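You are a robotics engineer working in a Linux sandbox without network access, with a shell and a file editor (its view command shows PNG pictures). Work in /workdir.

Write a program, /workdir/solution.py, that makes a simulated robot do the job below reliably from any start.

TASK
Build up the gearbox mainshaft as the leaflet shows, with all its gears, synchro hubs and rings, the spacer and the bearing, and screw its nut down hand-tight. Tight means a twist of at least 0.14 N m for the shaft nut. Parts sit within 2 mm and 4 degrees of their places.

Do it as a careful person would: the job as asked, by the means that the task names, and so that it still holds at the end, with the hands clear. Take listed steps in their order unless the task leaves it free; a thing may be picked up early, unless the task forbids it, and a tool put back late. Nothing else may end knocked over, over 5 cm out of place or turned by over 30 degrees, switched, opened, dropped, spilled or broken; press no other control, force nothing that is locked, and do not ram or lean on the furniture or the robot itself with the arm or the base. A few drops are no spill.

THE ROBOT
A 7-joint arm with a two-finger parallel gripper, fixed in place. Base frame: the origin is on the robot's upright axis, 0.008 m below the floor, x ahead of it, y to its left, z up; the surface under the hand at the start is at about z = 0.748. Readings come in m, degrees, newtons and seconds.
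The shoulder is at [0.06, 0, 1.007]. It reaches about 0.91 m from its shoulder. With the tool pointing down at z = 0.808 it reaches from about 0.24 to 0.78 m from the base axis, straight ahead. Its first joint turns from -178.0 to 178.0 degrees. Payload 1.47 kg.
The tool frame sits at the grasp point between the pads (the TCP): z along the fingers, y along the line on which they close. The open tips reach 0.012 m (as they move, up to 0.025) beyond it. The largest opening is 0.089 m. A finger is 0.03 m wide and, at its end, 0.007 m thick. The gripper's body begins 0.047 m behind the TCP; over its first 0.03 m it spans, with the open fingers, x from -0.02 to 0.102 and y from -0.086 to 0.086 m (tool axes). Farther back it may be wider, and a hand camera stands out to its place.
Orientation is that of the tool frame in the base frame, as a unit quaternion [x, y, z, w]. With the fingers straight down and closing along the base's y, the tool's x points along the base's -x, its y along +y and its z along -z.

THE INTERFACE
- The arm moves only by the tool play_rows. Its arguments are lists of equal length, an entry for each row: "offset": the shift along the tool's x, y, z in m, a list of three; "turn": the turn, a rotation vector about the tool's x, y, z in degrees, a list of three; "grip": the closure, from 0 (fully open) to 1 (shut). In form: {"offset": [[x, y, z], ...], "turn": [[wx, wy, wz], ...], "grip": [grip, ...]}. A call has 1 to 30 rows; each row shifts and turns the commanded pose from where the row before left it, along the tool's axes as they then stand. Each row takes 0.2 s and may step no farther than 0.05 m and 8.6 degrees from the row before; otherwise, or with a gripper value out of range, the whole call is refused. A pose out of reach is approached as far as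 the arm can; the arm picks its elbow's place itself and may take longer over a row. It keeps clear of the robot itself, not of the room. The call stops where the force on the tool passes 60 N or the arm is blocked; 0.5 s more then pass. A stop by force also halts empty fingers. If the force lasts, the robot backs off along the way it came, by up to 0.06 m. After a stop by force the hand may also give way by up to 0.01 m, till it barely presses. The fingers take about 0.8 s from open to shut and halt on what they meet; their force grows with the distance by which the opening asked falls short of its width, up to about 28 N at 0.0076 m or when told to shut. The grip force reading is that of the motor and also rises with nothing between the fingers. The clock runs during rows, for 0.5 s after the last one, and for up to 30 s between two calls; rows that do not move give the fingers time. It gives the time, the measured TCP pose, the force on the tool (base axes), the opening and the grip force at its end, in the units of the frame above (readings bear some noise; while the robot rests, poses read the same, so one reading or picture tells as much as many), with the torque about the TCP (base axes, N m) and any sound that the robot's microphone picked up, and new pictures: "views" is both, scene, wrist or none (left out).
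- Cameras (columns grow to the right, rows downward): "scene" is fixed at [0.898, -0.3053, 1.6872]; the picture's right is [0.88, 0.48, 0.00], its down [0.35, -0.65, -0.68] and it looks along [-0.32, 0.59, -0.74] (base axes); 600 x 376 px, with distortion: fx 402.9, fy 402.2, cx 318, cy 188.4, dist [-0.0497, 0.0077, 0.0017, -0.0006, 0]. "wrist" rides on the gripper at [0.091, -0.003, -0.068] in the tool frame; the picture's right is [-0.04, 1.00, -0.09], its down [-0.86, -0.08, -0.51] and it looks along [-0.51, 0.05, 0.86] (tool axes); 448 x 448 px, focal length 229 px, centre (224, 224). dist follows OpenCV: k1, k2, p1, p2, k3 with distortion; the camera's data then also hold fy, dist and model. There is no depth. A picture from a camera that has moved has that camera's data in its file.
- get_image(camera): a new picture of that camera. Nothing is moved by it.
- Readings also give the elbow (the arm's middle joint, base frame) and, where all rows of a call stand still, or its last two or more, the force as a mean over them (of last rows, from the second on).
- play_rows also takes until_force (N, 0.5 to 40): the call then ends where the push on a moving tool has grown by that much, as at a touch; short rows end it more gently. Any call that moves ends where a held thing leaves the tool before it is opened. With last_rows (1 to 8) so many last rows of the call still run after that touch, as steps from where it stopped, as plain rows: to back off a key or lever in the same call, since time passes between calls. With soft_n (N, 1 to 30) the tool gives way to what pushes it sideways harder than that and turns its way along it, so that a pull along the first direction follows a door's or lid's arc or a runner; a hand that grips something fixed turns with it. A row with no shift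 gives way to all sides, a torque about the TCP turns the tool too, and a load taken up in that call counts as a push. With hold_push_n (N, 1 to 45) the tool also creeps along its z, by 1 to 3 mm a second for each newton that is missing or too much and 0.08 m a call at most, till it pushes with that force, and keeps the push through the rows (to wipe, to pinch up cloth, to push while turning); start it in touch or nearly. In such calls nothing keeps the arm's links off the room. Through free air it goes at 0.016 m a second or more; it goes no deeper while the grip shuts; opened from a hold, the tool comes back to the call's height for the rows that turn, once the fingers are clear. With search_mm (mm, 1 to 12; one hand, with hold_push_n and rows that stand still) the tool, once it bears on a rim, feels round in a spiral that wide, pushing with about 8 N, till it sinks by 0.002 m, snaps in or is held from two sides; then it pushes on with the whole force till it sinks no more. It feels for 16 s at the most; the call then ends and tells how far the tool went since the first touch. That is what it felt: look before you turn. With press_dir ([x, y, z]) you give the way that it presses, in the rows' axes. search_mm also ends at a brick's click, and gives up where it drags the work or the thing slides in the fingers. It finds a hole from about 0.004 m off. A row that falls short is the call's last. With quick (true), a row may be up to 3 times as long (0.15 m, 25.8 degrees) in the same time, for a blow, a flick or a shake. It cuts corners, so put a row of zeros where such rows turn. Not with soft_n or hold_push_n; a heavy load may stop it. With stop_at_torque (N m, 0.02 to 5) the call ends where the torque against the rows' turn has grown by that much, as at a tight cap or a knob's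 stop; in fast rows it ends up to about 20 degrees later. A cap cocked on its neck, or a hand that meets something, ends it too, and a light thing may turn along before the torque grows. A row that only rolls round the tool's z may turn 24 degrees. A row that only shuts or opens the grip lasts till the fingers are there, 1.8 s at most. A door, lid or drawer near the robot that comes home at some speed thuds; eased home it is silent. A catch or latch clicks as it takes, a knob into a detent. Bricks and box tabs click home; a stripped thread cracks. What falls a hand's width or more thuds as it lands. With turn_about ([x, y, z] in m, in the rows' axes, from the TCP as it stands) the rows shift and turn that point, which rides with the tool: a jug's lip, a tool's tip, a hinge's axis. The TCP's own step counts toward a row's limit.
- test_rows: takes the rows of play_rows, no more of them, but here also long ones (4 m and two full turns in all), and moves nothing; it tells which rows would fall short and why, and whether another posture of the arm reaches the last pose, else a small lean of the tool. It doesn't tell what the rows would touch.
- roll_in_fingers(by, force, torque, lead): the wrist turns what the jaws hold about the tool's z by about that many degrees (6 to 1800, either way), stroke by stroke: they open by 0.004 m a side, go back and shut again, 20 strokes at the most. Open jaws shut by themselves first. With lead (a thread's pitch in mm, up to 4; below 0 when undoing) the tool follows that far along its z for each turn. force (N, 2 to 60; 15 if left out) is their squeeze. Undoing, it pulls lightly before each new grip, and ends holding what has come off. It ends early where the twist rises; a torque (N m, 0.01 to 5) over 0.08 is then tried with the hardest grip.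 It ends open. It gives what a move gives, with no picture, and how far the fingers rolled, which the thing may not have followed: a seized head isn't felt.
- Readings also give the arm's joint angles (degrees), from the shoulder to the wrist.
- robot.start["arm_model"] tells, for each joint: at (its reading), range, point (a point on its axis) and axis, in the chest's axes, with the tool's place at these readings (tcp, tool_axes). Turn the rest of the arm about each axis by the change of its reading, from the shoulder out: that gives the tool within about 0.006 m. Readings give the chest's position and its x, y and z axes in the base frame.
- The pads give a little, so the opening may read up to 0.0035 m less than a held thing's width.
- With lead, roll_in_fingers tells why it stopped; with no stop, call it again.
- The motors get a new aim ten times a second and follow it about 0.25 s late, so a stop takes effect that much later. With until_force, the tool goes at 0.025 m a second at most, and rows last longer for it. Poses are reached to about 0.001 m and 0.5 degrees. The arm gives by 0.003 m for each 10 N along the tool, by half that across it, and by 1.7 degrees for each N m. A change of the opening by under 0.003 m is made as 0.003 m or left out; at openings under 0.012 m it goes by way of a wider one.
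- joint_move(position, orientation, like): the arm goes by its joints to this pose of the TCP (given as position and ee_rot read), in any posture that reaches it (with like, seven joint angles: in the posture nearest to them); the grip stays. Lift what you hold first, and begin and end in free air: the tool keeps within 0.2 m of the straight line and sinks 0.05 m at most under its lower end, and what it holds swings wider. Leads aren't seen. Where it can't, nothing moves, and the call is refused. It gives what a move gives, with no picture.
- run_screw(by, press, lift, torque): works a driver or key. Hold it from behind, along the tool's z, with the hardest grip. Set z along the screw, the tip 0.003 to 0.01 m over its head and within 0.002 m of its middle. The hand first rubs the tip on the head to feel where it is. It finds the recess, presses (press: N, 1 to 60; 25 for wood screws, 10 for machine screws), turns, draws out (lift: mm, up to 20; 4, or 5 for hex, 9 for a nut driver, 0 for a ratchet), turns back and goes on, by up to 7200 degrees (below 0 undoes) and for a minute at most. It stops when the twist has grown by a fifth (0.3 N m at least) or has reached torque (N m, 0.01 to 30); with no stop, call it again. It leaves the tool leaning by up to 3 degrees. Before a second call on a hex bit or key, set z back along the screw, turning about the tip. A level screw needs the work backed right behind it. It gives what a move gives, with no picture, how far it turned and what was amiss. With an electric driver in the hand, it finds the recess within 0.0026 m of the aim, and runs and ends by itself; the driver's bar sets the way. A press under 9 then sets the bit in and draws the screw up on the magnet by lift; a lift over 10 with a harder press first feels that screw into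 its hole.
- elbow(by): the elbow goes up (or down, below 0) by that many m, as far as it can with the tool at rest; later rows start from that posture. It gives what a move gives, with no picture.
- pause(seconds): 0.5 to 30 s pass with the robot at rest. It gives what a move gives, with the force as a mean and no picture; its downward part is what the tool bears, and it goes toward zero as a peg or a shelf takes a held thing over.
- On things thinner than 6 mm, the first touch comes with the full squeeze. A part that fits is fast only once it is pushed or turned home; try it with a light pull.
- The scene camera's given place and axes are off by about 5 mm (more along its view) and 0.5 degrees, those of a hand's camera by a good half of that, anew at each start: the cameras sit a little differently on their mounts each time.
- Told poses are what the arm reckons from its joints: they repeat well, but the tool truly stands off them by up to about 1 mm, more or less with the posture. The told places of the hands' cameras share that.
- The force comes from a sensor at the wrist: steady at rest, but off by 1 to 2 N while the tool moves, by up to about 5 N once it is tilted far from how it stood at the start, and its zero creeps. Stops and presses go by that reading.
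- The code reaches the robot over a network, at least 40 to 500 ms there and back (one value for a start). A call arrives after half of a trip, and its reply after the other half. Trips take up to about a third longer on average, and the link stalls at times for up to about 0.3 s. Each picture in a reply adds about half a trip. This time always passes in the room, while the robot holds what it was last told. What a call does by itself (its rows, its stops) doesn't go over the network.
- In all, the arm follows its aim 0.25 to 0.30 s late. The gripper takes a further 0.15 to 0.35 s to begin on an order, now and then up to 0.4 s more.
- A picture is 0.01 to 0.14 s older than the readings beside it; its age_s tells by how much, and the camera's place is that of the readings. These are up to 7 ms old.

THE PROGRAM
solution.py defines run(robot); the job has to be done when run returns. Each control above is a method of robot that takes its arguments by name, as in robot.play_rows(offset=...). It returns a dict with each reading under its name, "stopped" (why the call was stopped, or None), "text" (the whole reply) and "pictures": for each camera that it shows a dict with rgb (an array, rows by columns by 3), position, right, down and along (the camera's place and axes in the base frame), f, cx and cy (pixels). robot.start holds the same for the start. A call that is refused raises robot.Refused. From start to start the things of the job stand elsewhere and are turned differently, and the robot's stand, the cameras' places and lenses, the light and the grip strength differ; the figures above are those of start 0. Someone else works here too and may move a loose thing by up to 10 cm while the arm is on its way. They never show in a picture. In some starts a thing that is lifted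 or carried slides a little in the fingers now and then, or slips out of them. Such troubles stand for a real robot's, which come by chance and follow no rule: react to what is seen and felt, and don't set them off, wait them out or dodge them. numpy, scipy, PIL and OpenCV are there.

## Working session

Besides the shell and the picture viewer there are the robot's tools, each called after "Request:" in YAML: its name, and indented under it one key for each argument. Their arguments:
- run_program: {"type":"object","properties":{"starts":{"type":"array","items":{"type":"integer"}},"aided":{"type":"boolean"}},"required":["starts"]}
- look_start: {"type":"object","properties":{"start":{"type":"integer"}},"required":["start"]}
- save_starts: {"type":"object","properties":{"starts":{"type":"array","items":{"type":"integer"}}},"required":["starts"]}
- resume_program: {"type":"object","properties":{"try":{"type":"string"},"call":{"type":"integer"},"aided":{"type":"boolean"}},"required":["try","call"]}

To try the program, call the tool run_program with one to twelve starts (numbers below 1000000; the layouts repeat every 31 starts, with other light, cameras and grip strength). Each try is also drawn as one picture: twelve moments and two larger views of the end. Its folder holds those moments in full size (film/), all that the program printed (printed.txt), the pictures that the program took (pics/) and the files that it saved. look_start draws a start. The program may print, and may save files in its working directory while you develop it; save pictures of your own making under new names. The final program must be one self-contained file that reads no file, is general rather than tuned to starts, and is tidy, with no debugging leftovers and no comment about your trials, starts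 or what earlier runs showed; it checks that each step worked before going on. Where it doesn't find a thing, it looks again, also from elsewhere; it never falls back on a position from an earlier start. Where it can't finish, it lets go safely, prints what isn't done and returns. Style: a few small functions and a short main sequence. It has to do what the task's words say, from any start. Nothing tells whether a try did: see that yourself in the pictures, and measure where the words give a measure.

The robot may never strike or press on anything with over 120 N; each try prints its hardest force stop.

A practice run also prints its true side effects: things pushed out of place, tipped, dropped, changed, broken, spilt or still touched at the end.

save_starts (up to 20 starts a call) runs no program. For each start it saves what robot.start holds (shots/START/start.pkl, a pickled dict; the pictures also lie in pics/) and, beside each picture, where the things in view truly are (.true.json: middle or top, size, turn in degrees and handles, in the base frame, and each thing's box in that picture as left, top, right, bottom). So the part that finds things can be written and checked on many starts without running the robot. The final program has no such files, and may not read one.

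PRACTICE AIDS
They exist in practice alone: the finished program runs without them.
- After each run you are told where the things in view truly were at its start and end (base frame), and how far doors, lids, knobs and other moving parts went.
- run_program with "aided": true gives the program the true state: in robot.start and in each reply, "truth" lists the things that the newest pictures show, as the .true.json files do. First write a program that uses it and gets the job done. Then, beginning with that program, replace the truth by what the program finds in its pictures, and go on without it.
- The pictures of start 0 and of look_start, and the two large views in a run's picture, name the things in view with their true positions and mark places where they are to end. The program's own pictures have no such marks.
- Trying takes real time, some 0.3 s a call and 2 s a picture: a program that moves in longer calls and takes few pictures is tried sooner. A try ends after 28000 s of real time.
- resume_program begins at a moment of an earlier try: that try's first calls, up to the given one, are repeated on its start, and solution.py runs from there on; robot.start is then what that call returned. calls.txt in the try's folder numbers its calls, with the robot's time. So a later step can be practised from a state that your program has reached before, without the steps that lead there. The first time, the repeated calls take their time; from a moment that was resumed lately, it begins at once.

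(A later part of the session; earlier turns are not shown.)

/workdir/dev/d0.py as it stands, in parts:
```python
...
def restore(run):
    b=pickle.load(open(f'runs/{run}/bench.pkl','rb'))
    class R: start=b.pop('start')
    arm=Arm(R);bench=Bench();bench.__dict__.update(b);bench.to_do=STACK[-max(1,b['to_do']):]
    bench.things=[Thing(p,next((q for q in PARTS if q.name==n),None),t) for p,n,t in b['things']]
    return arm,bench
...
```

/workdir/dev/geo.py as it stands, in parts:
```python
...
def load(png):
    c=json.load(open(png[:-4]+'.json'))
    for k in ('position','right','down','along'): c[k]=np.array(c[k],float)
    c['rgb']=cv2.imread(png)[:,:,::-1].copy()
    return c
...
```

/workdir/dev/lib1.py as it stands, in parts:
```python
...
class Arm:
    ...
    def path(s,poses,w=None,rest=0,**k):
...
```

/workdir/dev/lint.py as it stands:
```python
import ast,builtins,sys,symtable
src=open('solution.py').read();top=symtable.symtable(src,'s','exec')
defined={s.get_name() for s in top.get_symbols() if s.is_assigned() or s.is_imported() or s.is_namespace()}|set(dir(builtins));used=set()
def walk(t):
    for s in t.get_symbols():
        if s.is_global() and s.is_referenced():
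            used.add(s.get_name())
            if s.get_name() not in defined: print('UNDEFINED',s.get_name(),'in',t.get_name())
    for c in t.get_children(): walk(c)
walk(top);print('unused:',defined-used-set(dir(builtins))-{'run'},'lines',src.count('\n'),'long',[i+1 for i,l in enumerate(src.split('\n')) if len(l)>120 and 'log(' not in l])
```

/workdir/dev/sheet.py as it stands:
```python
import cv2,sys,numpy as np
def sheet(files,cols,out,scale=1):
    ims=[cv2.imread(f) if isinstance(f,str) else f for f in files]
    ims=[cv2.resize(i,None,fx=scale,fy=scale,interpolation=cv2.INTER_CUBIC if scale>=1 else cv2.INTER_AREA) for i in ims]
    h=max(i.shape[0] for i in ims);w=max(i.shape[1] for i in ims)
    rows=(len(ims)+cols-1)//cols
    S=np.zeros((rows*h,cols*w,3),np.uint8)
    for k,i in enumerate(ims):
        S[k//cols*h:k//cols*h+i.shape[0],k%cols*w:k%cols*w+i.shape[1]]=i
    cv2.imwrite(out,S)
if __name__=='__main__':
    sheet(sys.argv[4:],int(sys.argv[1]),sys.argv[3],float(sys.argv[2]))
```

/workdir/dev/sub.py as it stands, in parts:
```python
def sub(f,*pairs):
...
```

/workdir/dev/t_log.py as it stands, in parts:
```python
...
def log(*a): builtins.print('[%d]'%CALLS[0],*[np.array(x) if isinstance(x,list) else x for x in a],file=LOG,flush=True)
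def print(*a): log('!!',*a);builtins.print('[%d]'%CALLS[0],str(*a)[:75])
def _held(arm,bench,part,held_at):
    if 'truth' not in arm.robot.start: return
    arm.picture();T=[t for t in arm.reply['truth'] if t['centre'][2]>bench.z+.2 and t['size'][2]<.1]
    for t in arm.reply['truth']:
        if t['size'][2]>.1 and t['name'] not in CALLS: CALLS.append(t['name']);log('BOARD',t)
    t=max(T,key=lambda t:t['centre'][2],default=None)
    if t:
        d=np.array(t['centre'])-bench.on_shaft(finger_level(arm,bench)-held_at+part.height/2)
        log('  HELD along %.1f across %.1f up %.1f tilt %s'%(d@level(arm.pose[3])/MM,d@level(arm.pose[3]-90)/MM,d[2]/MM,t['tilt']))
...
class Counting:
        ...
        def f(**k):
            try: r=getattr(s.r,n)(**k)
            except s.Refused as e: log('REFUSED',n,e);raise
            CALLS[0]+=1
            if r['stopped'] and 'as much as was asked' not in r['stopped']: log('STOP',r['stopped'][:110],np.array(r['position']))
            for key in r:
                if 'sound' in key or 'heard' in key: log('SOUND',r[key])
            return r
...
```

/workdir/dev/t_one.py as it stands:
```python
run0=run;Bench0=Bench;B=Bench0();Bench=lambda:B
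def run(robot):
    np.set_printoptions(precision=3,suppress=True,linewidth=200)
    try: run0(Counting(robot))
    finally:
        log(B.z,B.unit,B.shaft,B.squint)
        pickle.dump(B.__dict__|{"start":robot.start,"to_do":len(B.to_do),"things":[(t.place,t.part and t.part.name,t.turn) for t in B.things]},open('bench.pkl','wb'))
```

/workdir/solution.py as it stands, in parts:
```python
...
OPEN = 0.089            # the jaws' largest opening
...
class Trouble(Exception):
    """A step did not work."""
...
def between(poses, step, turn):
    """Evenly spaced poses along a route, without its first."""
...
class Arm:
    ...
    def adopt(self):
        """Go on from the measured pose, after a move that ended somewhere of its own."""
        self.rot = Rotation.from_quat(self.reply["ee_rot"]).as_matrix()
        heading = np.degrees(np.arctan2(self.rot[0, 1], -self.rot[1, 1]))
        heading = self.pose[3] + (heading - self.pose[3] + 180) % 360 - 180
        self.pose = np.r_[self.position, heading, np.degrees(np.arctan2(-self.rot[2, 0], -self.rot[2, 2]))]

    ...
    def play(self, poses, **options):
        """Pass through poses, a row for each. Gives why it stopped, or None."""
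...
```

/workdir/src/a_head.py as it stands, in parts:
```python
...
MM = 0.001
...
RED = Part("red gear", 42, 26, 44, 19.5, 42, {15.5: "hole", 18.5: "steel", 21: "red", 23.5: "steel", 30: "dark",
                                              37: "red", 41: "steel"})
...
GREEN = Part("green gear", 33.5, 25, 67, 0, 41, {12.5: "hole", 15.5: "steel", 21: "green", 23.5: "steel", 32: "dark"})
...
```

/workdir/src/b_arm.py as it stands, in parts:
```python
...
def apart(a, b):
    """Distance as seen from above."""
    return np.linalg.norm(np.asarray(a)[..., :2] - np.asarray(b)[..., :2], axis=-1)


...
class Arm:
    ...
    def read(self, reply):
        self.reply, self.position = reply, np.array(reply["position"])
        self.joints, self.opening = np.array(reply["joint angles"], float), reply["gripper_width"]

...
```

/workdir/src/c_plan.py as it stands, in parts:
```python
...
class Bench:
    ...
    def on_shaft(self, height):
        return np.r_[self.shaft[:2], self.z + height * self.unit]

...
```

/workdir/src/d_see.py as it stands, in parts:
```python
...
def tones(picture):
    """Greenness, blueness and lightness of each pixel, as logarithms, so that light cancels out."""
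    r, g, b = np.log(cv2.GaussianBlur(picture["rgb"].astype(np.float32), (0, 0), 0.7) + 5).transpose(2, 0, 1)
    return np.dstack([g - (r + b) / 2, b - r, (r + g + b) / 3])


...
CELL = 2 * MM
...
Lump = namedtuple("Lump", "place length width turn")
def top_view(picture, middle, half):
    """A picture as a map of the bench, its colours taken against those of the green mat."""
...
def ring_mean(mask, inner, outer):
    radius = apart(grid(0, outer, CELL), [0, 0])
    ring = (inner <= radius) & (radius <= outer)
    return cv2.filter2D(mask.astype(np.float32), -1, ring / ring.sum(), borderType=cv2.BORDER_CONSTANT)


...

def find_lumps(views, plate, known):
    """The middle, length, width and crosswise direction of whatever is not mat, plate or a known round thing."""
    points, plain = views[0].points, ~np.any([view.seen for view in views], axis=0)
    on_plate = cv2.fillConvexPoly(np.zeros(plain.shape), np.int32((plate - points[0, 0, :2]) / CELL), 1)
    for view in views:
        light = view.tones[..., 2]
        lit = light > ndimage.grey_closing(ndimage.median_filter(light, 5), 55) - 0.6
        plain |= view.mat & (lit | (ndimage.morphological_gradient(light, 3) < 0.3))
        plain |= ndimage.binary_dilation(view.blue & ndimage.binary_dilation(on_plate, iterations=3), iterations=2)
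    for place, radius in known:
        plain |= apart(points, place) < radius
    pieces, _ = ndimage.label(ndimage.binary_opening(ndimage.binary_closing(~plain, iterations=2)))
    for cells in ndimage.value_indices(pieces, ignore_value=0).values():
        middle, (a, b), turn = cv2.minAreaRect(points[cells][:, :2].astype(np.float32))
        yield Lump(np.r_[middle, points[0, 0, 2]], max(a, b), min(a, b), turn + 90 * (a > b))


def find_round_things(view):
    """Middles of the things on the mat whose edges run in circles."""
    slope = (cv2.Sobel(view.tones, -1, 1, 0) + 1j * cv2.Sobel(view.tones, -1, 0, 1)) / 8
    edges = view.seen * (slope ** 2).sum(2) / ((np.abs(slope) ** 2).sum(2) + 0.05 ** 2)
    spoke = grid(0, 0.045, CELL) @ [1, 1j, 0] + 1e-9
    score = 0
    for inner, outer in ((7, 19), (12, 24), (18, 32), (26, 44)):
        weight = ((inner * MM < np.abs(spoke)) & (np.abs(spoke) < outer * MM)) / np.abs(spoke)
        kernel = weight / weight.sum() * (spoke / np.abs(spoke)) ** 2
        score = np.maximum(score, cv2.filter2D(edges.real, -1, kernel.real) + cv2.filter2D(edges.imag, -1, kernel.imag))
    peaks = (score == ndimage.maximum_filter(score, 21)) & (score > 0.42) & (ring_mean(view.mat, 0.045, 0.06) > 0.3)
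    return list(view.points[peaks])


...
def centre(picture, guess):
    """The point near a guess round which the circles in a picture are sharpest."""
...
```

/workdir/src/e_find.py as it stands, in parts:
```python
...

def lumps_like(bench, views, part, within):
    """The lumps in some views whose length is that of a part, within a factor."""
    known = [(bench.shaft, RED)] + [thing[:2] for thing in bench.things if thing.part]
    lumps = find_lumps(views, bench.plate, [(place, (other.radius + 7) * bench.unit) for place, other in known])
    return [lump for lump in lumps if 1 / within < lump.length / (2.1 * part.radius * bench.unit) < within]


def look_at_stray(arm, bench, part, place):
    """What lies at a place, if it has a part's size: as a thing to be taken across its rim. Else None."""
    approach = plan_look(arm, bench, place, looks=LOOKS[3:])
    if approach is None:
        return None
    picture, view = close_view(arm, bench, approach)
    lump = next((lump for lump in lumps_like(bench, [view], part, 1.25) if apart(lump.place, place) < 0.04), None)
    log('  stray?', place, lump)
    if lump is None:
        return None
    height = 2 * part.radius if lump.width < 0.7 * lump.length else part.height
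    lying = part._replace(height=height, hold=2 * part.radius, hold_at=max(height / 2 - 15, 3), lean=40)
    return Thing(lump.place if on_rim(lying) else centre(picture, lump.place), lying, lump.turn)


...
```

View /workdir/runs/032_start171/film.png

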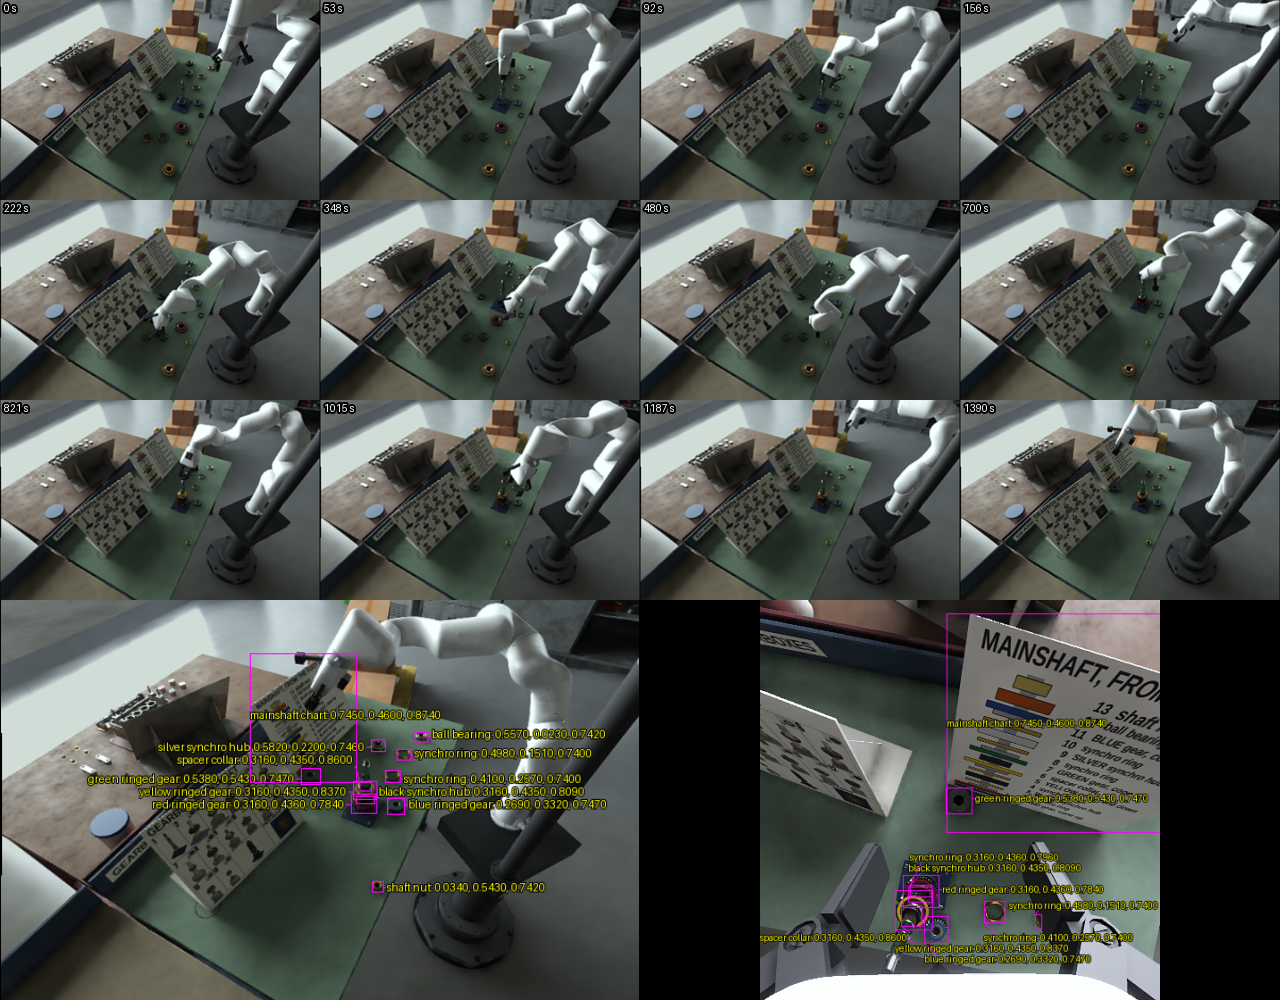

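```bash
cd /workdir && python3 - <<'E'
import sys;sys.path.insert(0,'dev')
from sub import sub
sub('src/d_see.py',
(("def find_lumps","def find_round_things"),
'''def clutter(views, plate, known):
    """Where views agree that there is something other than mat, soft shadow, the plate or a known round thing."""
    points, plain = views[0].points, ~np.any([view.seen for view in views], axis=0)
    on_plate = cv2.fillConvexPoly(np.zeros(plain.shape), np.int32((plate - points[0, 0, :2]) / CELL), 1)
    for view in views:
        light = view.tones[..., 2]
        lit = light > ndimage.grey_closing(ndimage.median_filter(light, 5), 55) - 0.6
        plain |= view.mat & (lit | (ndimage.morphological_gradient(light, 3) < 0.3))
        plain |= ndimage.binary_dilation(view.blue & ndimage.binary_dilation(on_plate, iterations=3), iterations=2)
    for place, radius in known:
        plain |= apart(points, place) < radius
    return ndimage.binary_opening(ndimage.binary_closing(~plain, iterations=2))


def find_lumps(points, mask):
    """The middle, length, width and crosswise direction of each piece of a mask."""
    for cells in ndimage.value_indices(ndimage.label(mask)[0], ignore_value=0).values():
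        middle, (a, b), turn = cv2.minAreaRect(points[cells][:, :2].astype(np.float32))
        yield Lump(np.r_[middle, points[0, 0, 2]], max(a, b), min(a, b), turn + 90 * (a > b))


def find_discs(points, mask, radius):
    """The discs of about a radius in a mask, also where they touch something else."""
    inside = ring_mean(mask, 0.6 * radius, 0.95 * radius)
    score = inside - ring_mean(mask, 1.05 * radius, 1.05 * radius + 0.008)
    peaks = (score == ndimage.maximum_filter(score, 21)) & (score > 0.5) & (inside > 0.7)
    return [Lump(place, 2 * radius, 2 * radius, 0) for place in points[peaks]]


'''))
sub('src/e_find.py',
(("def lumps_like","def look_at_stray"),
'''def lumps_like(bench, views, part, within):
    """The lumps in some views whose length is that of a part, within a factor."""
    known = [(bench.shaft, RED)] + [thing[:2] for thing in bench.things if thing.part]
    mask = clutter(views, bench.plate, [(place, (other.radius + 7) * bench.unit) for place, other in known])
    points, radius = views[0].points, part.radius * bench.unit
    lumps = [lump for lump in find_lumps(points, mask) if 1 / within < lump.length / (2.1 * radius) < within]
    return lumps + find_discs(points, mask, radius)


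'''))
E
cat > dev/d8.py <<'E'
exec(open('dev/d0.py').read())
import geo
run,part,p='032_start171',GREEN,(.538,.543)
arm,b=restore(run)
F=sorted(glob.glob(f'runs/{run}/pics/*wrist.png'),key=lambda f:int(f.split('/')[-1].split('_')[0]))
P=[geo.load(f) for f in F[-30:]]
for q in P:
    if apart(q['position'],p)<.03:
        print(q['position'],[(round(apart(l.place,p)/MM),round(l.length/MM),round(apart(centre(q,l.place),p)/MM)) for l in lumps_like(b,[top_view(q,np.r_[q['position'][:2],b.z+.016],.15)],part,1.25)])
P=[q for q in P if q['position'][2]>b.z+.42][-5:]
print([(round(apart(l.place,p)/MM),round(l.length/MM)) for l in lumps_like(b,[top_view(q,b.on_shaft(.7*part.radius),.75) for q in P],part,2.2)])
E
python3 dev/d8.py; cat dev/t_drop.py
```

```text
[0.545  0.5384 0.9948] [(158, 66, 152), (5, 68, 3)]
[0.5447 0.5385 0.9197] [(118, 63, 115), (167, 80, 174), (5, 68, 4)]
[0.5482 0.5403 0.9202] [(116, 64, 115), (167, 80, 175), (5, 68, 3)]
[0.5445 0.539  0.9952] [(171, 73, 164), (6, 68, 4)]
[(6, 68)]
def run(robot):
    np.set_printoptions(precision=3,suppress=True,linewidth=200)
    arm,bench=Arm(Counting(robot)),Bench()
    rng=np.random.default_rng(int(abs(robot.start['position'][0])*1e5))
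    find_stand(arm, bench);survey(arm, bench);feel_bench(arm, bench);feel_shaft(arm, bench);measure_squint(arm, bench);take_stock(arm, bench)
    k=rng.integers(0,8)
    for i,(part,seat) in enumerate(STACK):
        try:
            if i<k: fit(arm,bench,part,seat);bench.to_do.pop(0);continue
            bench.missing=lambda:[]
            fetch(arm,bench,part)
            d=rng.uniform(.01,.09);a=bearing(bench.shaft)+rng.uniform(70,290)
            arm.move(shifted(arm.pose,d*level(a)));arm.jaws(arm.opening+.012);robot.pause(seconds=4)
            overview(arm,bench,bearing(bench.shaft),apart(bench.shaft,SHOULDER)-.1)
            arm.play([arm.pose]*2,views='both')
            log('DROP',k,part.name,'d %.0f'%(d/MM))
            for t in arm.reply['truth']:
                if t['size'][2]<.1 and t['name'][:3]==part.name[:3] and bench.room_at(t['centre'])>.01:
                    log('   AT r %.0f z %.0f tilt %s'%(apart(t['centre'],bench.shaft)/MM,(t['foot_top_z'][0]-bench.z)/MM,t['tilt']))
        except (Trouble,IndexError,robot.Refused) as e: log('trouble',e)
    pickle.dump({k:v for k,v in bench.__dict__.items() if k!='missing'}|{"start":robot.start,"to_do":len(bench.to_do),"things":[(t.place,t.part and t.part.name,t.turn) for t in bench.things]},open('bench.pkl','wb'))
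```

```bash
cd /workdir && cat > dev/t_sab.py <<'E'
fetch0,carry0,S=fetch,plan_carry,dict(done=set(),armed=False,rng=None)
def plan_carry(arm,bench,goal,load):
    r=carry0(arm,bench,goal,load)
    if r and apart(goal,bench.shaft)<.02 and len(bench.to_do) not in S['done']:
        S['done'].add(len(bench.to_do));S['rng']=rng=S['rng'] or np.random.default_rng(int(bench.z*1e7))
        rows=between([arm.pose,*r],.04,7.5)
        ok=[i for i,p in enumerate(rows) if p[2]>bench.z+.19 and apart(p,bench.shaft)>.02]
        k=rng.choice(ok)
        why=arm.play(rows[:k-2])
        if not why:
            arm.width=min(arm.opening+.008,OPEN);arm.play(rows[k-2:k+1]);arm.robot.pause(seconds=2)
            log('SABOTAGE',bench.to_do[0][0].name,'h %.2f d %.2f'%(arm.pose[2]-bench.z,apart(arm.pose,bench.shaft)),arm.pose[:2])
        arm.adopt();raise Trouble('x')
    return r
def print(*a):
    log('!!',*a)
    if str(*a)[:3] in('Giv','The'): builtins.print('[%d]'%CALLS[0],str(*a)[:75],len(S['done']))
E
echo 'cat src/*.py dev/t_log.py dev/t_one.py dev/t_sab.py > solution.py && python3 dev/lint.py' > dev/sab.sh; sed -i "s/^    if 'truth' not in arm.robot.start: return/    return/" dev/t_log.py; sh dev/sab.sh
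```

```text
unused: {'fetch0', 'time'} lines 1202 long [1185]
```

Request:
run_program:
  starts: [23,24,25,26,27,28,29,30,31,33]
  aided: true

```text
start 23: the program ran to its end; ended at 4339 s after 1835 calls; force stops 0; side effects: gb hub0 was dropped, not set down; gb second was dropped, not set down; gb ring0 was dropped, not set down; gb third was dropped, not set down; gb fourth was dropped, not set down; gb hub1 was dropped, not set down; picture: runs/033_start23/film.png
truly, at the start (base frame, m): red ringed gear middle [0.545, 0.35, 0.745], turned 69.0 degrees; synchro ring middle [0.315, 0.537, 0.736], turned -120.0 degrees; black synchro hub middle [0.255, 0.401, 0.743], turned 87.0 degrees; synchro ring middle [0.485, 0.423, 0.736], turned 127.0 degrees; yellow ringed gear middle [0.576, 0.053, 0.749], turned -174.0 degrees; spacer collar middle [0.482, 0.148, 0.736], turned -7.0 degrees; green ringed gear middle [0.269, 0.273, 0.744], turned -157.0 degrees; synchro ring middle [0.745, -0.035, 0.736], turned -47.0 degrees; silver synchro hub middle [0.371, 0.141, 0.743], turned 160.0 degrees; synchro ring middle [0.592, 0.237, 0.736], turned -47.0 degrees; blue ringed gear middle [0.352, 0.373, 0.744], turned -137.0 degrees; ball bearing middle [0.335, 0.619, 0.738], turned -74.0 degrees; shaft nut middle [0.39, 0.491, 0.738], turned 17.0 degrees
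truly, at the end (base frame, m): red ringed gear middle [0.432, 0.289, 0.783], turned 22.0 degrees; synchro ring middle [0.433, 0.289, 0.795], turned -21.0 degrees; black synchro hub middle [0.432, 0.289, 0.809], turned -173.0 degrees; synchro ring middle [0.432, 0.289, 0.822], turned 143.0 degrees; yellow ringed gear middle [0.432, 0.289, 0.839], turned -123.0 degrees; green ringed gear middle [0.432, 0.289, 0.882], turned -8.0 degrees; synchro ring middle [0.432, 0.29, 0.92], turned 67.0 degrees; silver synchro hub middle [0.432, 0.289, 0.907], turned 127.0 degrees; synchro ring middle [0.432, 0.289, 0.893], turned -128.0 degrees; blue ringed gear middle [0.432, 0.289, 0.933], turned -29.0 degrees; ball bearing middle [0.432, 0.289, 0.954], turned -75.0 degrees
[1834] Giving up: the nut did not get tight on its seat 13

start 24: the program ran to its end; ended at 2649 s after 1348 calls; force stops 0; side effects: gb third was dropped, not set down; gb second was dropped, not set down; gb ring2 was dropped, not set down; gb first was dropped, not set down; gb spacer was dropped, not set down; picture: runs/033_start24/film.png
truly, at the start (base frame, m): red ringed gear middle [0.798, -0.087, 0.763], turned -157.0 degrees; synchro ring middle [0.321, 0.284, 0.755], turned 128.0 degrees; black synchro hub middle [0.136, 0.554, 0.761], turned 148.0 degrees; synchro ring middle [0.569, 0.343, 0.755], turned 7.0 degrees; yellow ringed gear middle [0.426, 0.513, 0.768], turned -5.0 degrees; spacer collar middle [0.563, 0.051, 0.755], turned 10.0 degrees; green ringed gear middle [0.648, 0.278, 0.763], turned 103.0 degrees; synchro ring middle [0.304, 0.379, 0.755], turned -60.0 degrees; silver synchro hub middle [0.227, 0.598, 0.761], turned 128.0 degrees; synchro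 ring middle [0.684, 0.185, 0.755], turned -136.0 degrees; blue ringed gear middle [0.393, 0.218, 0.763], turned -43.0 degrees; ball bearing middle [0.602, 0.124, 0.757], turned -28.0 degrees; shaft nut middle [0.623, -0.019, 0.757], turned 162.0 degrees
truly, at the end (base frame, m): red ringed gear middle [0.529, 0.233, 0.802], turned -141.0 degrees; synchro ring middle [0.578, 0.334, 0.755], turned -3.0 degrees; yellow ringed gear middle [0.529, 0.233, 0.858], turned 71.0 degrees; spacer collar middle [0.529, 0.233, 0.881], turned 14.0 degrees; green ringed gear middle [0.834, 0.375, 0.765], turned -95.0 degrees; silver synchro hub middle [0.227, 0.598, 0.761], turned 128.0 degrees; synchro ring middle [0.684, 0.185, 0.755], turned -136.0 degrees; blue ringed gear middle [0.393, 0.218, 0.763], turned -43.0 degrees; ball bearing middle [0.606, 0.125, 0.757], turned -30.0 degrees; shaft nut middle [0.623, -0.019, 0.757], turned 162.0 degrees
[1347] Giving up: the green gear is not to be found lying where the hand can take  7

start 25: the program ran to its end; ended at 1739 s after 724 calls; force stops 1, the hardest at 71 N; side effects: gb hub0 was dropped, not set down; gb first was dropped, not set down; gb second was dropped, not set down; the hand isn't clear of gb third; picture: runs/033_start25/film.png
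truly, at the start (base frame, m): red ringed gear middle [0.361, 0.363, 0.76], turned 115.0 degrees; synchro ring middle [0.458, 0.11, 0.753], turned 171.0 degrees; black synchro hub middle [0.555, 0.006, 0.758], turned -111.0 degrees; synchro ring middle [0.296, 0.457, 0.753], turned 7.0 degrees; yellow ringed gear middle [0.349, 0.589, 0.764], turned 18.0 degrees; spacer collar middle [0.423, 0.439, 0.753], turned -100.0 degrees; green ringed gear middle [0.671, 0.248, 0.759], turned -29.0 degrees; synchro ring middle [0.585, 0.082, 0.753], turned 58.0 degrees; silver synchro hub middle [0.755, -0.119, 0.758], turned 54.0 degrees; synchro ring middle [0.73, -0.024, 0.753], turned -15.0 degrees; blue ringed gear middle [0.73, 0.126, 0.759], turned -62.0 degrees; ball bearing middle [0.897, 0.012, 0.754], turned 13.0 degrees; shaft nut middle [0.404, 0.275, 0.754], turned -108.0 degrees
truly, at the end (base frame, m): red ringed gear middle [0.524, 0.28, 0.793], turned -164.0 degrees; black synchro hub middle [0.524, 0.28, 0.815], turned -115.0 degrees; synchro ring middle [0.524, 0.281, 0.803], turned 31.0 degrees; yellow ringed gear middle [0.524, 0.28, 0.841], turned 135.0 degrees; spacer collar middle [0.524, 0.28, 0.862], turned -25.0 degrees; green ringed gear middle [0.661, 0.296, 0.759], turned -147.0 degrees; silver synchro hub middle [0.755, -0.119, 0.758], turned 54.0 degrees; synchro ring middle [0.73, -0.024, 0.753], turned -15.0 degrees; ball bearing middle [0.897, 0.012, 0.754], turned 13.0 degrees; shaft nut middle [0.404, 0.275, 0.754], turned -108.0 degrees; mainshaft chart middle [0.948, 0.262, 0.883], turned -54.0 degrees; leaflet middle [0.642, 0.637, 0.891], turned -69.0 degrees
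[711] Giving up: the green gear did not get to its seat 7

start 26: the program ran to its end; ended at 3442 s after 1612 calls; force stops 0; side effects: gb hub1 was dropped, not set down; gb second was dropped, not set down; gb first was dropped, not set down; gb hub0 was dropped, not set down; gb third was dropped, not set down; gb bearing was dropped, not set down; picture: runs/033_start26/film.png
truly, at the start (base frame, m): red ringed gear middle [0.417, 0.57, 0.762], turned -71.0 degrees; synchro ring middle [0.257, 0.264, 0.754], turned -101.0 degrees; black synchro hub middle [0.381, -0.11, 0.76], turned 110.0 degrees; synchro ring middle [0.539, 0.327, 0.754], turned 24.0 degrees; yellow ringed gear middle [0.474, -0.09, 0.766], turned -99.0 degrees; spacer collar middle [0.329, 0.133, 0.754], turned -151.0 degrees; green ringed gear middle [0.555, 0.214, 0.761], turned -97.0 degrees; synchro ring middle [0.372, 0.025, 0.754], turned 67.0 degrees; silver synchro hub middle [0.265, 0.556, 0.76], turned 179.0 degrees; synchro ring middle [0.448, -0.01, 0.754], turned -134.0 degrees; blue ringed gear middle [0.562, 0.065, 0.761], turned -120.0 degrees; ball bearing middle [0.406, 0.459, 0.756], turned -66.0 degrees; shaft nut middle [0.294, 0.453, 0.756], turned 158.0 degrees
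truly, at the end (base frame, m): red ringed gear middle [0.379, 0.293, 0.798], turned -90.0 degrees; synchro ring middle [0.38, 0.293, 0.809], turned -15.0 degrees; black synchro hub middle [0.379, 0.293, 0.822], turned 160.0 degrees; synchro ring middle [0.379, 0.293, 0.834], turned 87.0 degrees; yellow ringed gear middle [0.379, 0.293, 0.85], turned -128.0 degrees; green ringed gear middle [0.379, 0.292, 0.889], turned 46.0 degrees; synchro ring middle [0.38, 0.292, 0.9], turned -48.0 degrees; silver synchro hub middle [0.379, 0.293, 0.913], turned 160.0 degrees; synchro ring middle [0.38, 0.292, 0.925], turned 40.0 degrees; blue ringed gear middle [0.38, 0.292, 0.937], turned -42.0 degrees; ball bearing middle [0.305, 0.365, 0.772], turned -48.0 degrees; shaft nut middle [0.294, 0.453, 0.756], turned 158.0 degrees; leaflet middle [0.675, 0.61, 0.876], turned -64.0 degrees
[1611] Giving up: the ball bearing is not to be found lying where the hand can tak 12

start 27: the program ran to its end; ended at 2627 s after 1237 calls; force stops 2, the hardest at 84 N; side effects: gb ring0 was dropped, not set down; gb ring3 was dropped, not set down; gb bearing was dropped, not set down; gb hub1 was dropped, not set down; gb second was dropped, not set down; gb nut was dropped, not set down; picture: runs/033_start27/film.png
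truly, at the start (base frame, m): red ringed gear middle [0.465, 0.502, 0.757], turned 22.0 degrees; synchro ring middle [0.349, 0.343, 0.749], turned -172.0 degrees; black synchro hub middle [0.448, 0.093, 0.755], turned 159.0 degrees; synchro ring middle [0.393, 0.179, 0.749], turned 71.0 degrees; yellow ringed gear middle [0.711, -0.093, 0.761], turned -41.0 degrees; green ringed gear middle [0.691, 0.265, 0.757], turned -92.0 degrees; synchro ring middle [0.323, 0.46, 0.749], turned 99.0 degrees; silver synchro hub middle [0.797, 0.07, 0.755], turned 142.0 degrees; synchro ring middle [0.615, -0.198, 0.749], turned -11.0 degrees; blue ringed gear middle [0.437, 0.37, 0.757], turned -128.0 degrees; ball bearing middle [0.372, 0.583, 0.751], turned 15.0 degrees; shaft nut middle [0.548, 0.412, 0.751], turned -102.0 degrees
truly, at the end (base frame, m): 
[1236] The mainshaft is built up and its nut is tight. 13

start 28: the program ran to its end; ended at 3364 s after 1499 calls; force stops 0; side effects: gb hub1 was dropped, not set down; gb spacer was dropped, not set down; gb ring3 was dropped, not set down; gb ring2 was dropped, not set down; gb fourth was dropped, not set down; gb bearing was dropped, not set down; picture: runs/033_start28/film.png
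truly, at the start (base frame, m): red ringed gear middle [0.243, 0.374, 0.75], turned -150.0 degrees; synchro ring middle [0.349, 0.343, 0.742], turned 147.0 degrees; black synchro hub middle [0.484, 0.533, 0.748], turned -92.0 degrees; synchro ring middle [0.399, 0.566, 0.742], turned 38.0 degrees; yellow ringed gear middle [0.064, 0.522, 0.754], turned 41.0 degrees; spacer collar middle [0.209, 0.575, 0.742], turned 112.0 degrees; green ringed gear middle [0.688, 0.132, 0.749], turned -152.0 degrees; synchro ring middle [0.274, 0.455, 0.742], turned -175.0 degrees; silver synchro hub middle [0.565, 0.218, 0.748], turned 59.0 degrees; synchro ring middle [0.507, 0.315, 0.742], turned 58.0 degrees; blue ringed gear middle [0.137, 0.797, 0.749], turned 129.0 degrees; ball bearing middle [0.615, 0.29, 0.744], turned -46.0 degrees; shaft nut middle [0.746, 0.331, 0.744], turned 113.0 degrees
truly, at the end (base frame, m): 
[1498] The mainshaft is built up and its nut is tight. 13

start 29: the program ran to its end; ended at 1394 s after 625 calls; force stops 0; side effects: gb second on the floor; gb hub0 was dropped, not set down; gb first was dropped, not set down; gb second was dropped, not set down; picture: runs/033_start29/film.png
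truly, at the start (base frame, m): red ringed gear middle [0.222, 0.451, 0.76], turned 139.0 degrees; synchro ring middle [0.475, 0.467, 0.751], turned 63.0 degrees; black synchro hub middle [0.559, -0.027, 0.758], turned 139.0 degrees; synchro ring middle [0.504, 0.382, 0.751], turned 134.0 degrees; yellow ringed gear middle [0.443, 0.131, 0.764], turned -9.0 degrees; spacer collar middle [0.68, 0.145, 0.751], turned -93.0 degrees; green ringed gear middle [0.323, 0.716, 0.759], turned 92.0 degrees; synchro ring middle [0.148, 0.703, 0.751], turned -58.0 degrees; silver synchro hub middle [0.335, 0.302, 0.758], turned 14.0 degrees; synchro ring middle [0.607, 0.231, 0.751], turned -75.0 degrees; blue ringed gear middle [0.45, 0.25, 0.759], turned -95.0 degrees; ball bearing middle [0.534, 0.297, 0.754], turned -99.0 degrees; shaft nut middle [0.212, 0.584, 0.754], turned 1.0 degrees
truly, at the end (base frame, m): red ringed gear middle [0.4, 0.369, 0.798], turned -124.0 degrees; synchro ring middle [0.399, 0.369, 0.835], turned 134.0 degrees; black synchro hub middle [0.4, 0.369, 0.823], turned 179.0 degrees; synchro ring middle [0.504, 0.382, 0.751], turned 134.0 degrees; spacer collar middle [0.68, 0.145, 0.751], turned -93.0 degrees; green ringed gear middle [0.323, 0.716, 0.759], turned 92.0 degrees; synchro ring middle [0.4, 0.368, 0.809], turned -141.0 degrees; silver synchro hub middle [0.335, 0.302, 0.758], turned 14.0 degrees; synchro ring middle [0.607, 0.231, 0.751], turned -75.0 degrees; blue ringed gear middle [0.45, 0.25, 0.759], turned -95.0 degrees; ball bearing middle [0.534, 0.297, 0.754], turned -99.0 degrees; shaft nut middle [0.212, 0.584, 0.754], turned 1.0 degrees
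[625] Giving up: the yellow gear is not to be found lying where the hand can take 5

start 30: the program ran to its end; ended at 949 s after 372 calls; force stops 0; side effects: none; picture: runs/033_start30/film.png
truly, at the start (base frame, m): red ringed gear middle [0.436, 0.28, 0.761], turned 109.0 degrees; synchro ring middle [0.448, 0.112, 0.753], turned 128.0 degrees; black synchro hub middle [0.791, 0.148, 0.759], turned 36.0 degrees; synchro ring middle [0.241, 0.276, 0.753], turned 177.0 degrees; yellow ringed gear middle [0.578, 0.014, 0.766], turned -28.0 degrees; spacer collar middle [0.521, 0.085, 0.753], turned -94.0 degrees; green ringed gear middle [0.717, -0.101, 0.761], turned -49.0 degrees; synchro ring middle [0.846, -0.082, 0.753], turned -34.0 degrees; silver synchro hub middle [0.266, 0.382, 0.759], turned 154.0 degrees; synchro ring middle [0.648, 0.296, 0.753], turned 136.0 degrees; blue ringed gear middle [0.35, 0.5, 0.761], turned 167.0 degrees; ball bearing middle [0.841, -0.199, 0.755], turned 92.0 degrees; shaft nut middle [0.765, 0.012, 0.755], turned -83.0 degrees
truly, at the end (base frame, m): red ringed gear middle [0.588, 0.187, 0.799], turned -146.0 degrees; synchro ring middle [0.448, 0.112, 0.753], turned 128.0 degrees; black synchro hub middle [0.638, 0.122, 0.765], turned 90.0 degrees; synchro ring middle [0.588, 0.187, 0.81], turned 80.0 degrees; yellow ringed gear middle [0.578, 0.014, 0.766], turned -28.0 degrees; spacer collar middle [0.521, 0.085, 0.753], turned -94.0 degrees; green ringed gear middle [0.717, -0.101, 0.761], turned -49.0 degrees; synchro ring middle [0.846, -0.082, 0.753], turned -34.0 degrees; silver synchro hub middle [0.266, 0.382, 0.759], turned 154.0 degrees; synchro ring middle [0.648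, 0.296, 0.753], turned 136.0 degrees; blue ringed gear middle [0.35, 0.5, 0.761], turned 167.0 degrees; ball bearing middle [0.841, -0.199, 0.755], turned 92.0 degrees; shaft nut middle [0.765, 0.012, 0.755], turned -83.0 degrees
[367] Giving up: the black hub did not get to its seat 3

start 31: the program ran to its end; ended at 1584 s after 697 calls; force stops 0; side effects: gb first was dropped, not set down; gb second was dropped, not set down; picture: runs/033_start31/film.png
truly, at the start (base frame, m): red ringed gear middle [0.276, 0.408, 0.761], turned -134.0 degrees; synchro ring middle [0.387, 0.648, 0.753], turned -159.0 degrees; black synchro hub middle [0.437, 0.288, 0.759], turned 135.0 degrees; synchro ring middle [0.532, 0.538, 0.753], turned -141.0 degrees; yellow ringed gear middle [0.765, 0.219, 0.765], turned 155.0 degrees; spacer collar middle [0.195, 0.513, 0.753], turned 32.0 degrees; green ringed gear middle [0.517, 0.294, 0.76], turned -20.0 degrees; synchro ring middle [0.648, 0.202, 0.753], turned -4.0 degrees; silver synchro hub middle [0.323, 0.568, 0.759], turned 26.0 degrees; synchro ring middle [0.643, 0.286, 0.753], turned -95.0 degrees; blue ringed gear middle [0.689, 0.378, 0.76], turned 116.0 degrees; ball bearing middle [0.779, 0.082, 0.755], turned -86.0 degrees; shaft nut middle [0.379, 0.465, 0.755], turned 83.0 degrees
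truly, at the end (base frame, m): red ringed gear middle [0.477, 0.413, 0.797], turned 10.0 degrees; synchro ring middle [0.477, 0.413, 0.807], turned -71.0 degrees; black synchro hub middle [0.478, 0.413, 0.82], turned -94.0 degrees; synchro ring middle [0.478, 0.412, 0.832], turned -109.0 degrees; yellow ringed gear middle [0.818, 0.519, 0.771], turned 41.0 degrees; spacer collar middle [0.195, 0.513, 0.753], turned 32.0 degrees; green ringed gear middle [0.517, 0.294, 0.76], turned -20.0 degrees; synchro ring middle [0.648, 0.202, 0.753], turned -4.0 degrees; silver synchro hub middle [0.323, 0.568, 0.759], turned 26.0 degrees; synchro ring middle [0.643, 0.286, 0.753], turned -95.0 degrees; blue ringed gear middle [0.691, 0.377, 0.76], turned 116.0 degrees; ball bearing middle [0.779, 0.082, 0.755], turned -86.0 degrees; shaft nut middle [0.379, 0.465, 0.755], turned 83.0 degrees
[686] Giving up: the yellow gear did not get to its seat 5

start 33: the program ran to its end; ended at 2430 s after 1098 calls; force stops 0; side effects: gb ring2 on the floor; gb ring2 was dropped, not set down; gb third was dropped, not set down; gb ring3 was dropped, not set down; gb ring0 was dropped, not set down; gb first was dropped, not set down; picture: runs/033_start33/film.png
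truly, at the start (base frame, m): red ringed gear middle [0.661, 0.123, 0.752], turned 14.0 degrees; synchro ring middle [0.289, 0.448, 0.744], turned -101.0 degrees; black synchro hub middle [0.146, 0.396, 0.75], turned -126.0 degrees; synchro ring middle [0.73, 0.027, 0.744], turned 106.0 degrees; yellow ringed gear middle [0.568, 0.363, 0.757], turned 19.0 degrees; spacer collar middle [0.185, 0.333, 0.744], turned -73.0 degrees; green ringed gear middle [0.334, 0.166, 0.752], turned 143.0 degrees; synchro ring middle [0.273, 0.263, 0.744], turned -34.0 degrees; silver synchro hub middle [0.413, 0.074, 0.75], turned 45.0 degrees; synchro ring middle [0.007, 0.543, 0.744], turned 75.0 degrees; blue ringed gear middle [0.19, 0.549, 0.752], turned 146.0 degrees; ball bearing middle [0.435, 0.219, 0.746], turned 92.0 degrees; shaft nut middle [0.454, 0.424, 0.746], turned -95.0 degrees
truly, at the end (base frame, m): red ringed gear middle [0.348, 0.363, 0.791], turned -11.0 degrees; synchro ring middle [0.348, 0.363, 0.829], turned 38.0 degrees; black synchro hub middle [0.349, 0.363, 0.817], turned 11.0 degrees; synchro ring middle [0.348, 0.363, 0.9], turned 144.0 degrees; yellow ringed gear middle [0.348, 0.363, 0.847], turned 169.0 degrees; green ringed gear middle [0.348, 0.363, 0.889], turned 37.0 degrees; silver synchro hub middle [0.348, 0.363, 0.914], turned -50.0 degrees; synchro ring middle [0.348, 0.363, 0.803], turned 51.0 degrees; blue ringed gear middle [0.189, 0.55, 0.752], turned 146.0 degrees; ball bearing middle [0.435, 0.219, 0.746], turned 92.0 degrees; shaft nut middle [0.454, 0.424, 0.746], turned -95.0 degrees
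[1098] Giving up: the synchro ring is not to be found lying where the hand can tak 9
```

```bash
cd /workdir; cat > dev/lastsab.sh <<'E'
for r in "$@"; do echo "== $r"; n=$(grep -n SABOTAGE runs/$r/log.txt | tail -1 | cut -d: -f1); tail -n +$n runs/$r/log.txt | grep -vE '!! .*: x$|top off' | sed 's/  */ /g; s/; the commanded.*one//; s/Lump(place=array(//; s/\([0-9]\.[0-9][0-9][0-9]\)[0-9]*/\1/g' | cut -c1-130 | head -${N:-9}; done
E
sh dev/lastsab.sh 033_start23 033_start24 033_start25 033_start26 033_start29 033_start30 033_start31 033_start33; grep -B4 -A2 "STOP.*force" runs/033_start27/log.txt | cut -c1-170;python3 - <<'E'
import sys,cv2;sys.path.insert(0,'dev')
from sheet import sheet
import glob
ims=[]
for s in (23,24,25,26,30,31):
    im=cv2.imread(f'runs/033_start{s}/film.png');ims+=[im[600:,760:1160]]
sheet(ims,3,'dev/s2.png')
E
```

```text
== 033_start23
[1230] SABOTAGE shaft nut h 0.22 d 0.11 [0.362 0.379]
[1291] stray? [0.353 0.379 0.743] [0.352, 0.379, 0.747]), length=0.033, width=0.025, turn=63.435)
[1296] stray? [0.354 0.381 0.747] [0.353, 0.38 , 0.747]), length=0.031, width=0.026, turn=97.125)
[1301] pick shaft nut r 0.48 aside 44 lean 40 room 30 corner 0.0 False
[1305] width 14.0
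[1306] !! shaft nut: the jaws missed it
[1371] stray? [ 0.898 -0.153 0.743] None
[1376] stray? [0.346 0.38 0.743] [0.345, 0.381, 0.747]), length=0.030, width=0.023, turn=180.0)
[1381] stray? [0.348 0.381 0.747] [0.345, 0.382, 0.747]), length=0.030, width=0.023, turn=180.0)
== 033_start24
[1089] SABOTAGE green gear h 0.29 d 0.02 [0.553 0.242]
[1152] stray? [0.557 0.628 0.75 ] None
[1157] stray? [0.45 0.252 0.75 ] None
[1237] stray? [ 0.665 -0.252 0.75 ] None
[1242] stray? [0.557 0.629 0.75 ] None
[1247] stray? [0.451 0.252 0.75 ] None
[1337] stray? [ 0.664 -0.252 0.75 ] None
[1342] stray? [0.558 0.627 0.75 ] None
[1347] stray? [0.463 0.247 0.75 ] None
== 033_start25
[615] SABOTAGE green gear h 0.22 d 0.12 [0.574 0.17 ]
[670] stray? [ 0.876 -0.245 0.769] None
[675] stray? [0.674 0.174 0.769] [0.675, 0.179, 0.763]), length=0.064, width=0.062, turn=14.036)
[680] stray? [0.674 0.176 0.763] [0.678, 0.173, 0.763]), length=0.071, width=0.060, turn=26.565)
[685] pick green gear r 0.64 aside -94 lean 40 room 10 corner 0.0 False
[689] width 65.4
[690] turn over at [0.494 0.13 0.747] 55 [ -11.546 32.084 -0.237 134.485 92.851 74.011 -166.107]
[691] REFUSED joint_move it found no way there; nothing moved
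[691] REFUSED joint_move it found no way there; nothing moved
== 033_start26
[1288] SABOTAGE ball bearing h 0.27 d 0.11 [0.309 0.383]
[1345] stray? [0.318 0.354 0.766] None
[1350] stray? [ 0.387 -0.261 0.766] None
[1355] stray? [0.561 0.665 0.749] None
[1405] stray? [0.316 0.356 0.766] [0.319, 0.353, 0.765]), length=0.039, width=0.036, turn=123.690)
[1410] stray? [0.329 0.357 0.765] [0.318, 0.35 , 0.765]), length=0.041, width=0.033, turn=116.565)
[1415] pick ball bearing r 0.45 aside 78 lean 40 room 7 corner 0.0 False
[1418] width 15.1
[1419] !! ball bearing: the jaws missed it
== 033_start29
[431] SABOTAGE yellow gear h 0.29 d 0.08 [0.385 0.293]
[484] stray? [0.329 0.393 0.746] None
[625] !! Giving up: the yellow gear is not to be found lying where the hand can take it
[625] !! Not done: yellow gear, spacer collar, green gear, synchro ring, silver hub, synchro ring, blue gear, ball bearing, shaft 
[625] 0.745 0.001 [0.399 0.368 0.746] (-0.001-0.003j)
== 033_start30
[311] SABOTAGE black hub h 0.25 d 0.11 [0.678 0.116]
[351] pick black hub r 0.59 aside -85 lean 43 room 3 corner 5.2 True
[354] width 59.7
[355] !! black hub: it does not sit right in the fingers
[357] !! black hub: there is no free place for it
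[359] !! black hub: there is no free place for it
[361] !! black hub: there is no free place for it
[363] !! black hub: there is no free place for it
[365] !! black hub: there is no free place for it
== 033_start31
[582] SABOTAGE yellow gear h 0.28 d 0.03 [0.51 0.404]
[650] stray? [0.733 0.437 0.748] [0.723, 0.419, 0.764]), length=np.float64(0.073), width=np.float64(0.073), turn=0)
[655] stray? [0.725 0.423 0.764] [0.723, 0.421, 0.764]), length=np.float64(0.073), width=np.float64(0.073), turn=0)
[660] pick yellow gear r 0.79 aside -138 lean 40 room 10 corner 0.0 False
[663] width 73.4
[664] turn over at [0.287 0.423 0.748] 55 [ 35.397 34.08 -0.107 130.053 94.041 73.303 -163.58 ]
[665] REFUSED joint_move it found no way there; nothing moved
[665] REFUSED joint_move it found no way there; nothing moved
[668] !! yellow gear: something holds the hand back
== 033_start33
[815] SABOTAGE synchro ring h 0.29 d 0.07 [0.292 0.328]
[856] pick synchro ring r 0.67 aside 131 lean 42 room 87 corner 0.1 False
[858] width 54.9
[859] route [0.508 0.508 0.261 0. ]
[865] stop 0.3 heading 171.5 shift 0 w 54.9 [-0.6 -1.1 0.1]
[879] pick silver hub r 0.36 aside -7 lean 42 room 58 corner 0.0 False
[881] width 59.0
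[883] STOP stopped in row 25: the held thing left the tool [0.471 0.282 1.031]
[883] SOUND thud
[374]   stop 18.5 heading -42.7 shift 0 w 59.8 [-0.2 -0.8  0.1]
[376]   stop 17.0 heading -36.7 shift 0 w 59.8 [ 0.1 -1.   0.4]
[378]   stop 0.2 heading -30.7 shift 0 w 59.8 [-1.6 -1.5  5.9]
[382]   top off by -0.1
[383] STOP stopped in row 7: the force on the tool passed its limit at 82 N (the readings are from after the stop); the c [0.546 0.199 0.943]
[383] !! synchro ring: stopped in row 7: the force on the tool passed its limit at 82 N (the readings are from after the stop); the commanded pose is now the measured one
[388]   top off by -5.9
[389] STOP stopped in row 8: the force on the tool passed its limit at 84 N (the readings are from after the stop); the c [0.535 0.2   0.955]
[389] !! synchro ring: stopped in row 8: the force on the tool passed its limit at 84 N (the readings are from after the stop); the commanded pose is now the measured one
[399]   top off by -6.0
```

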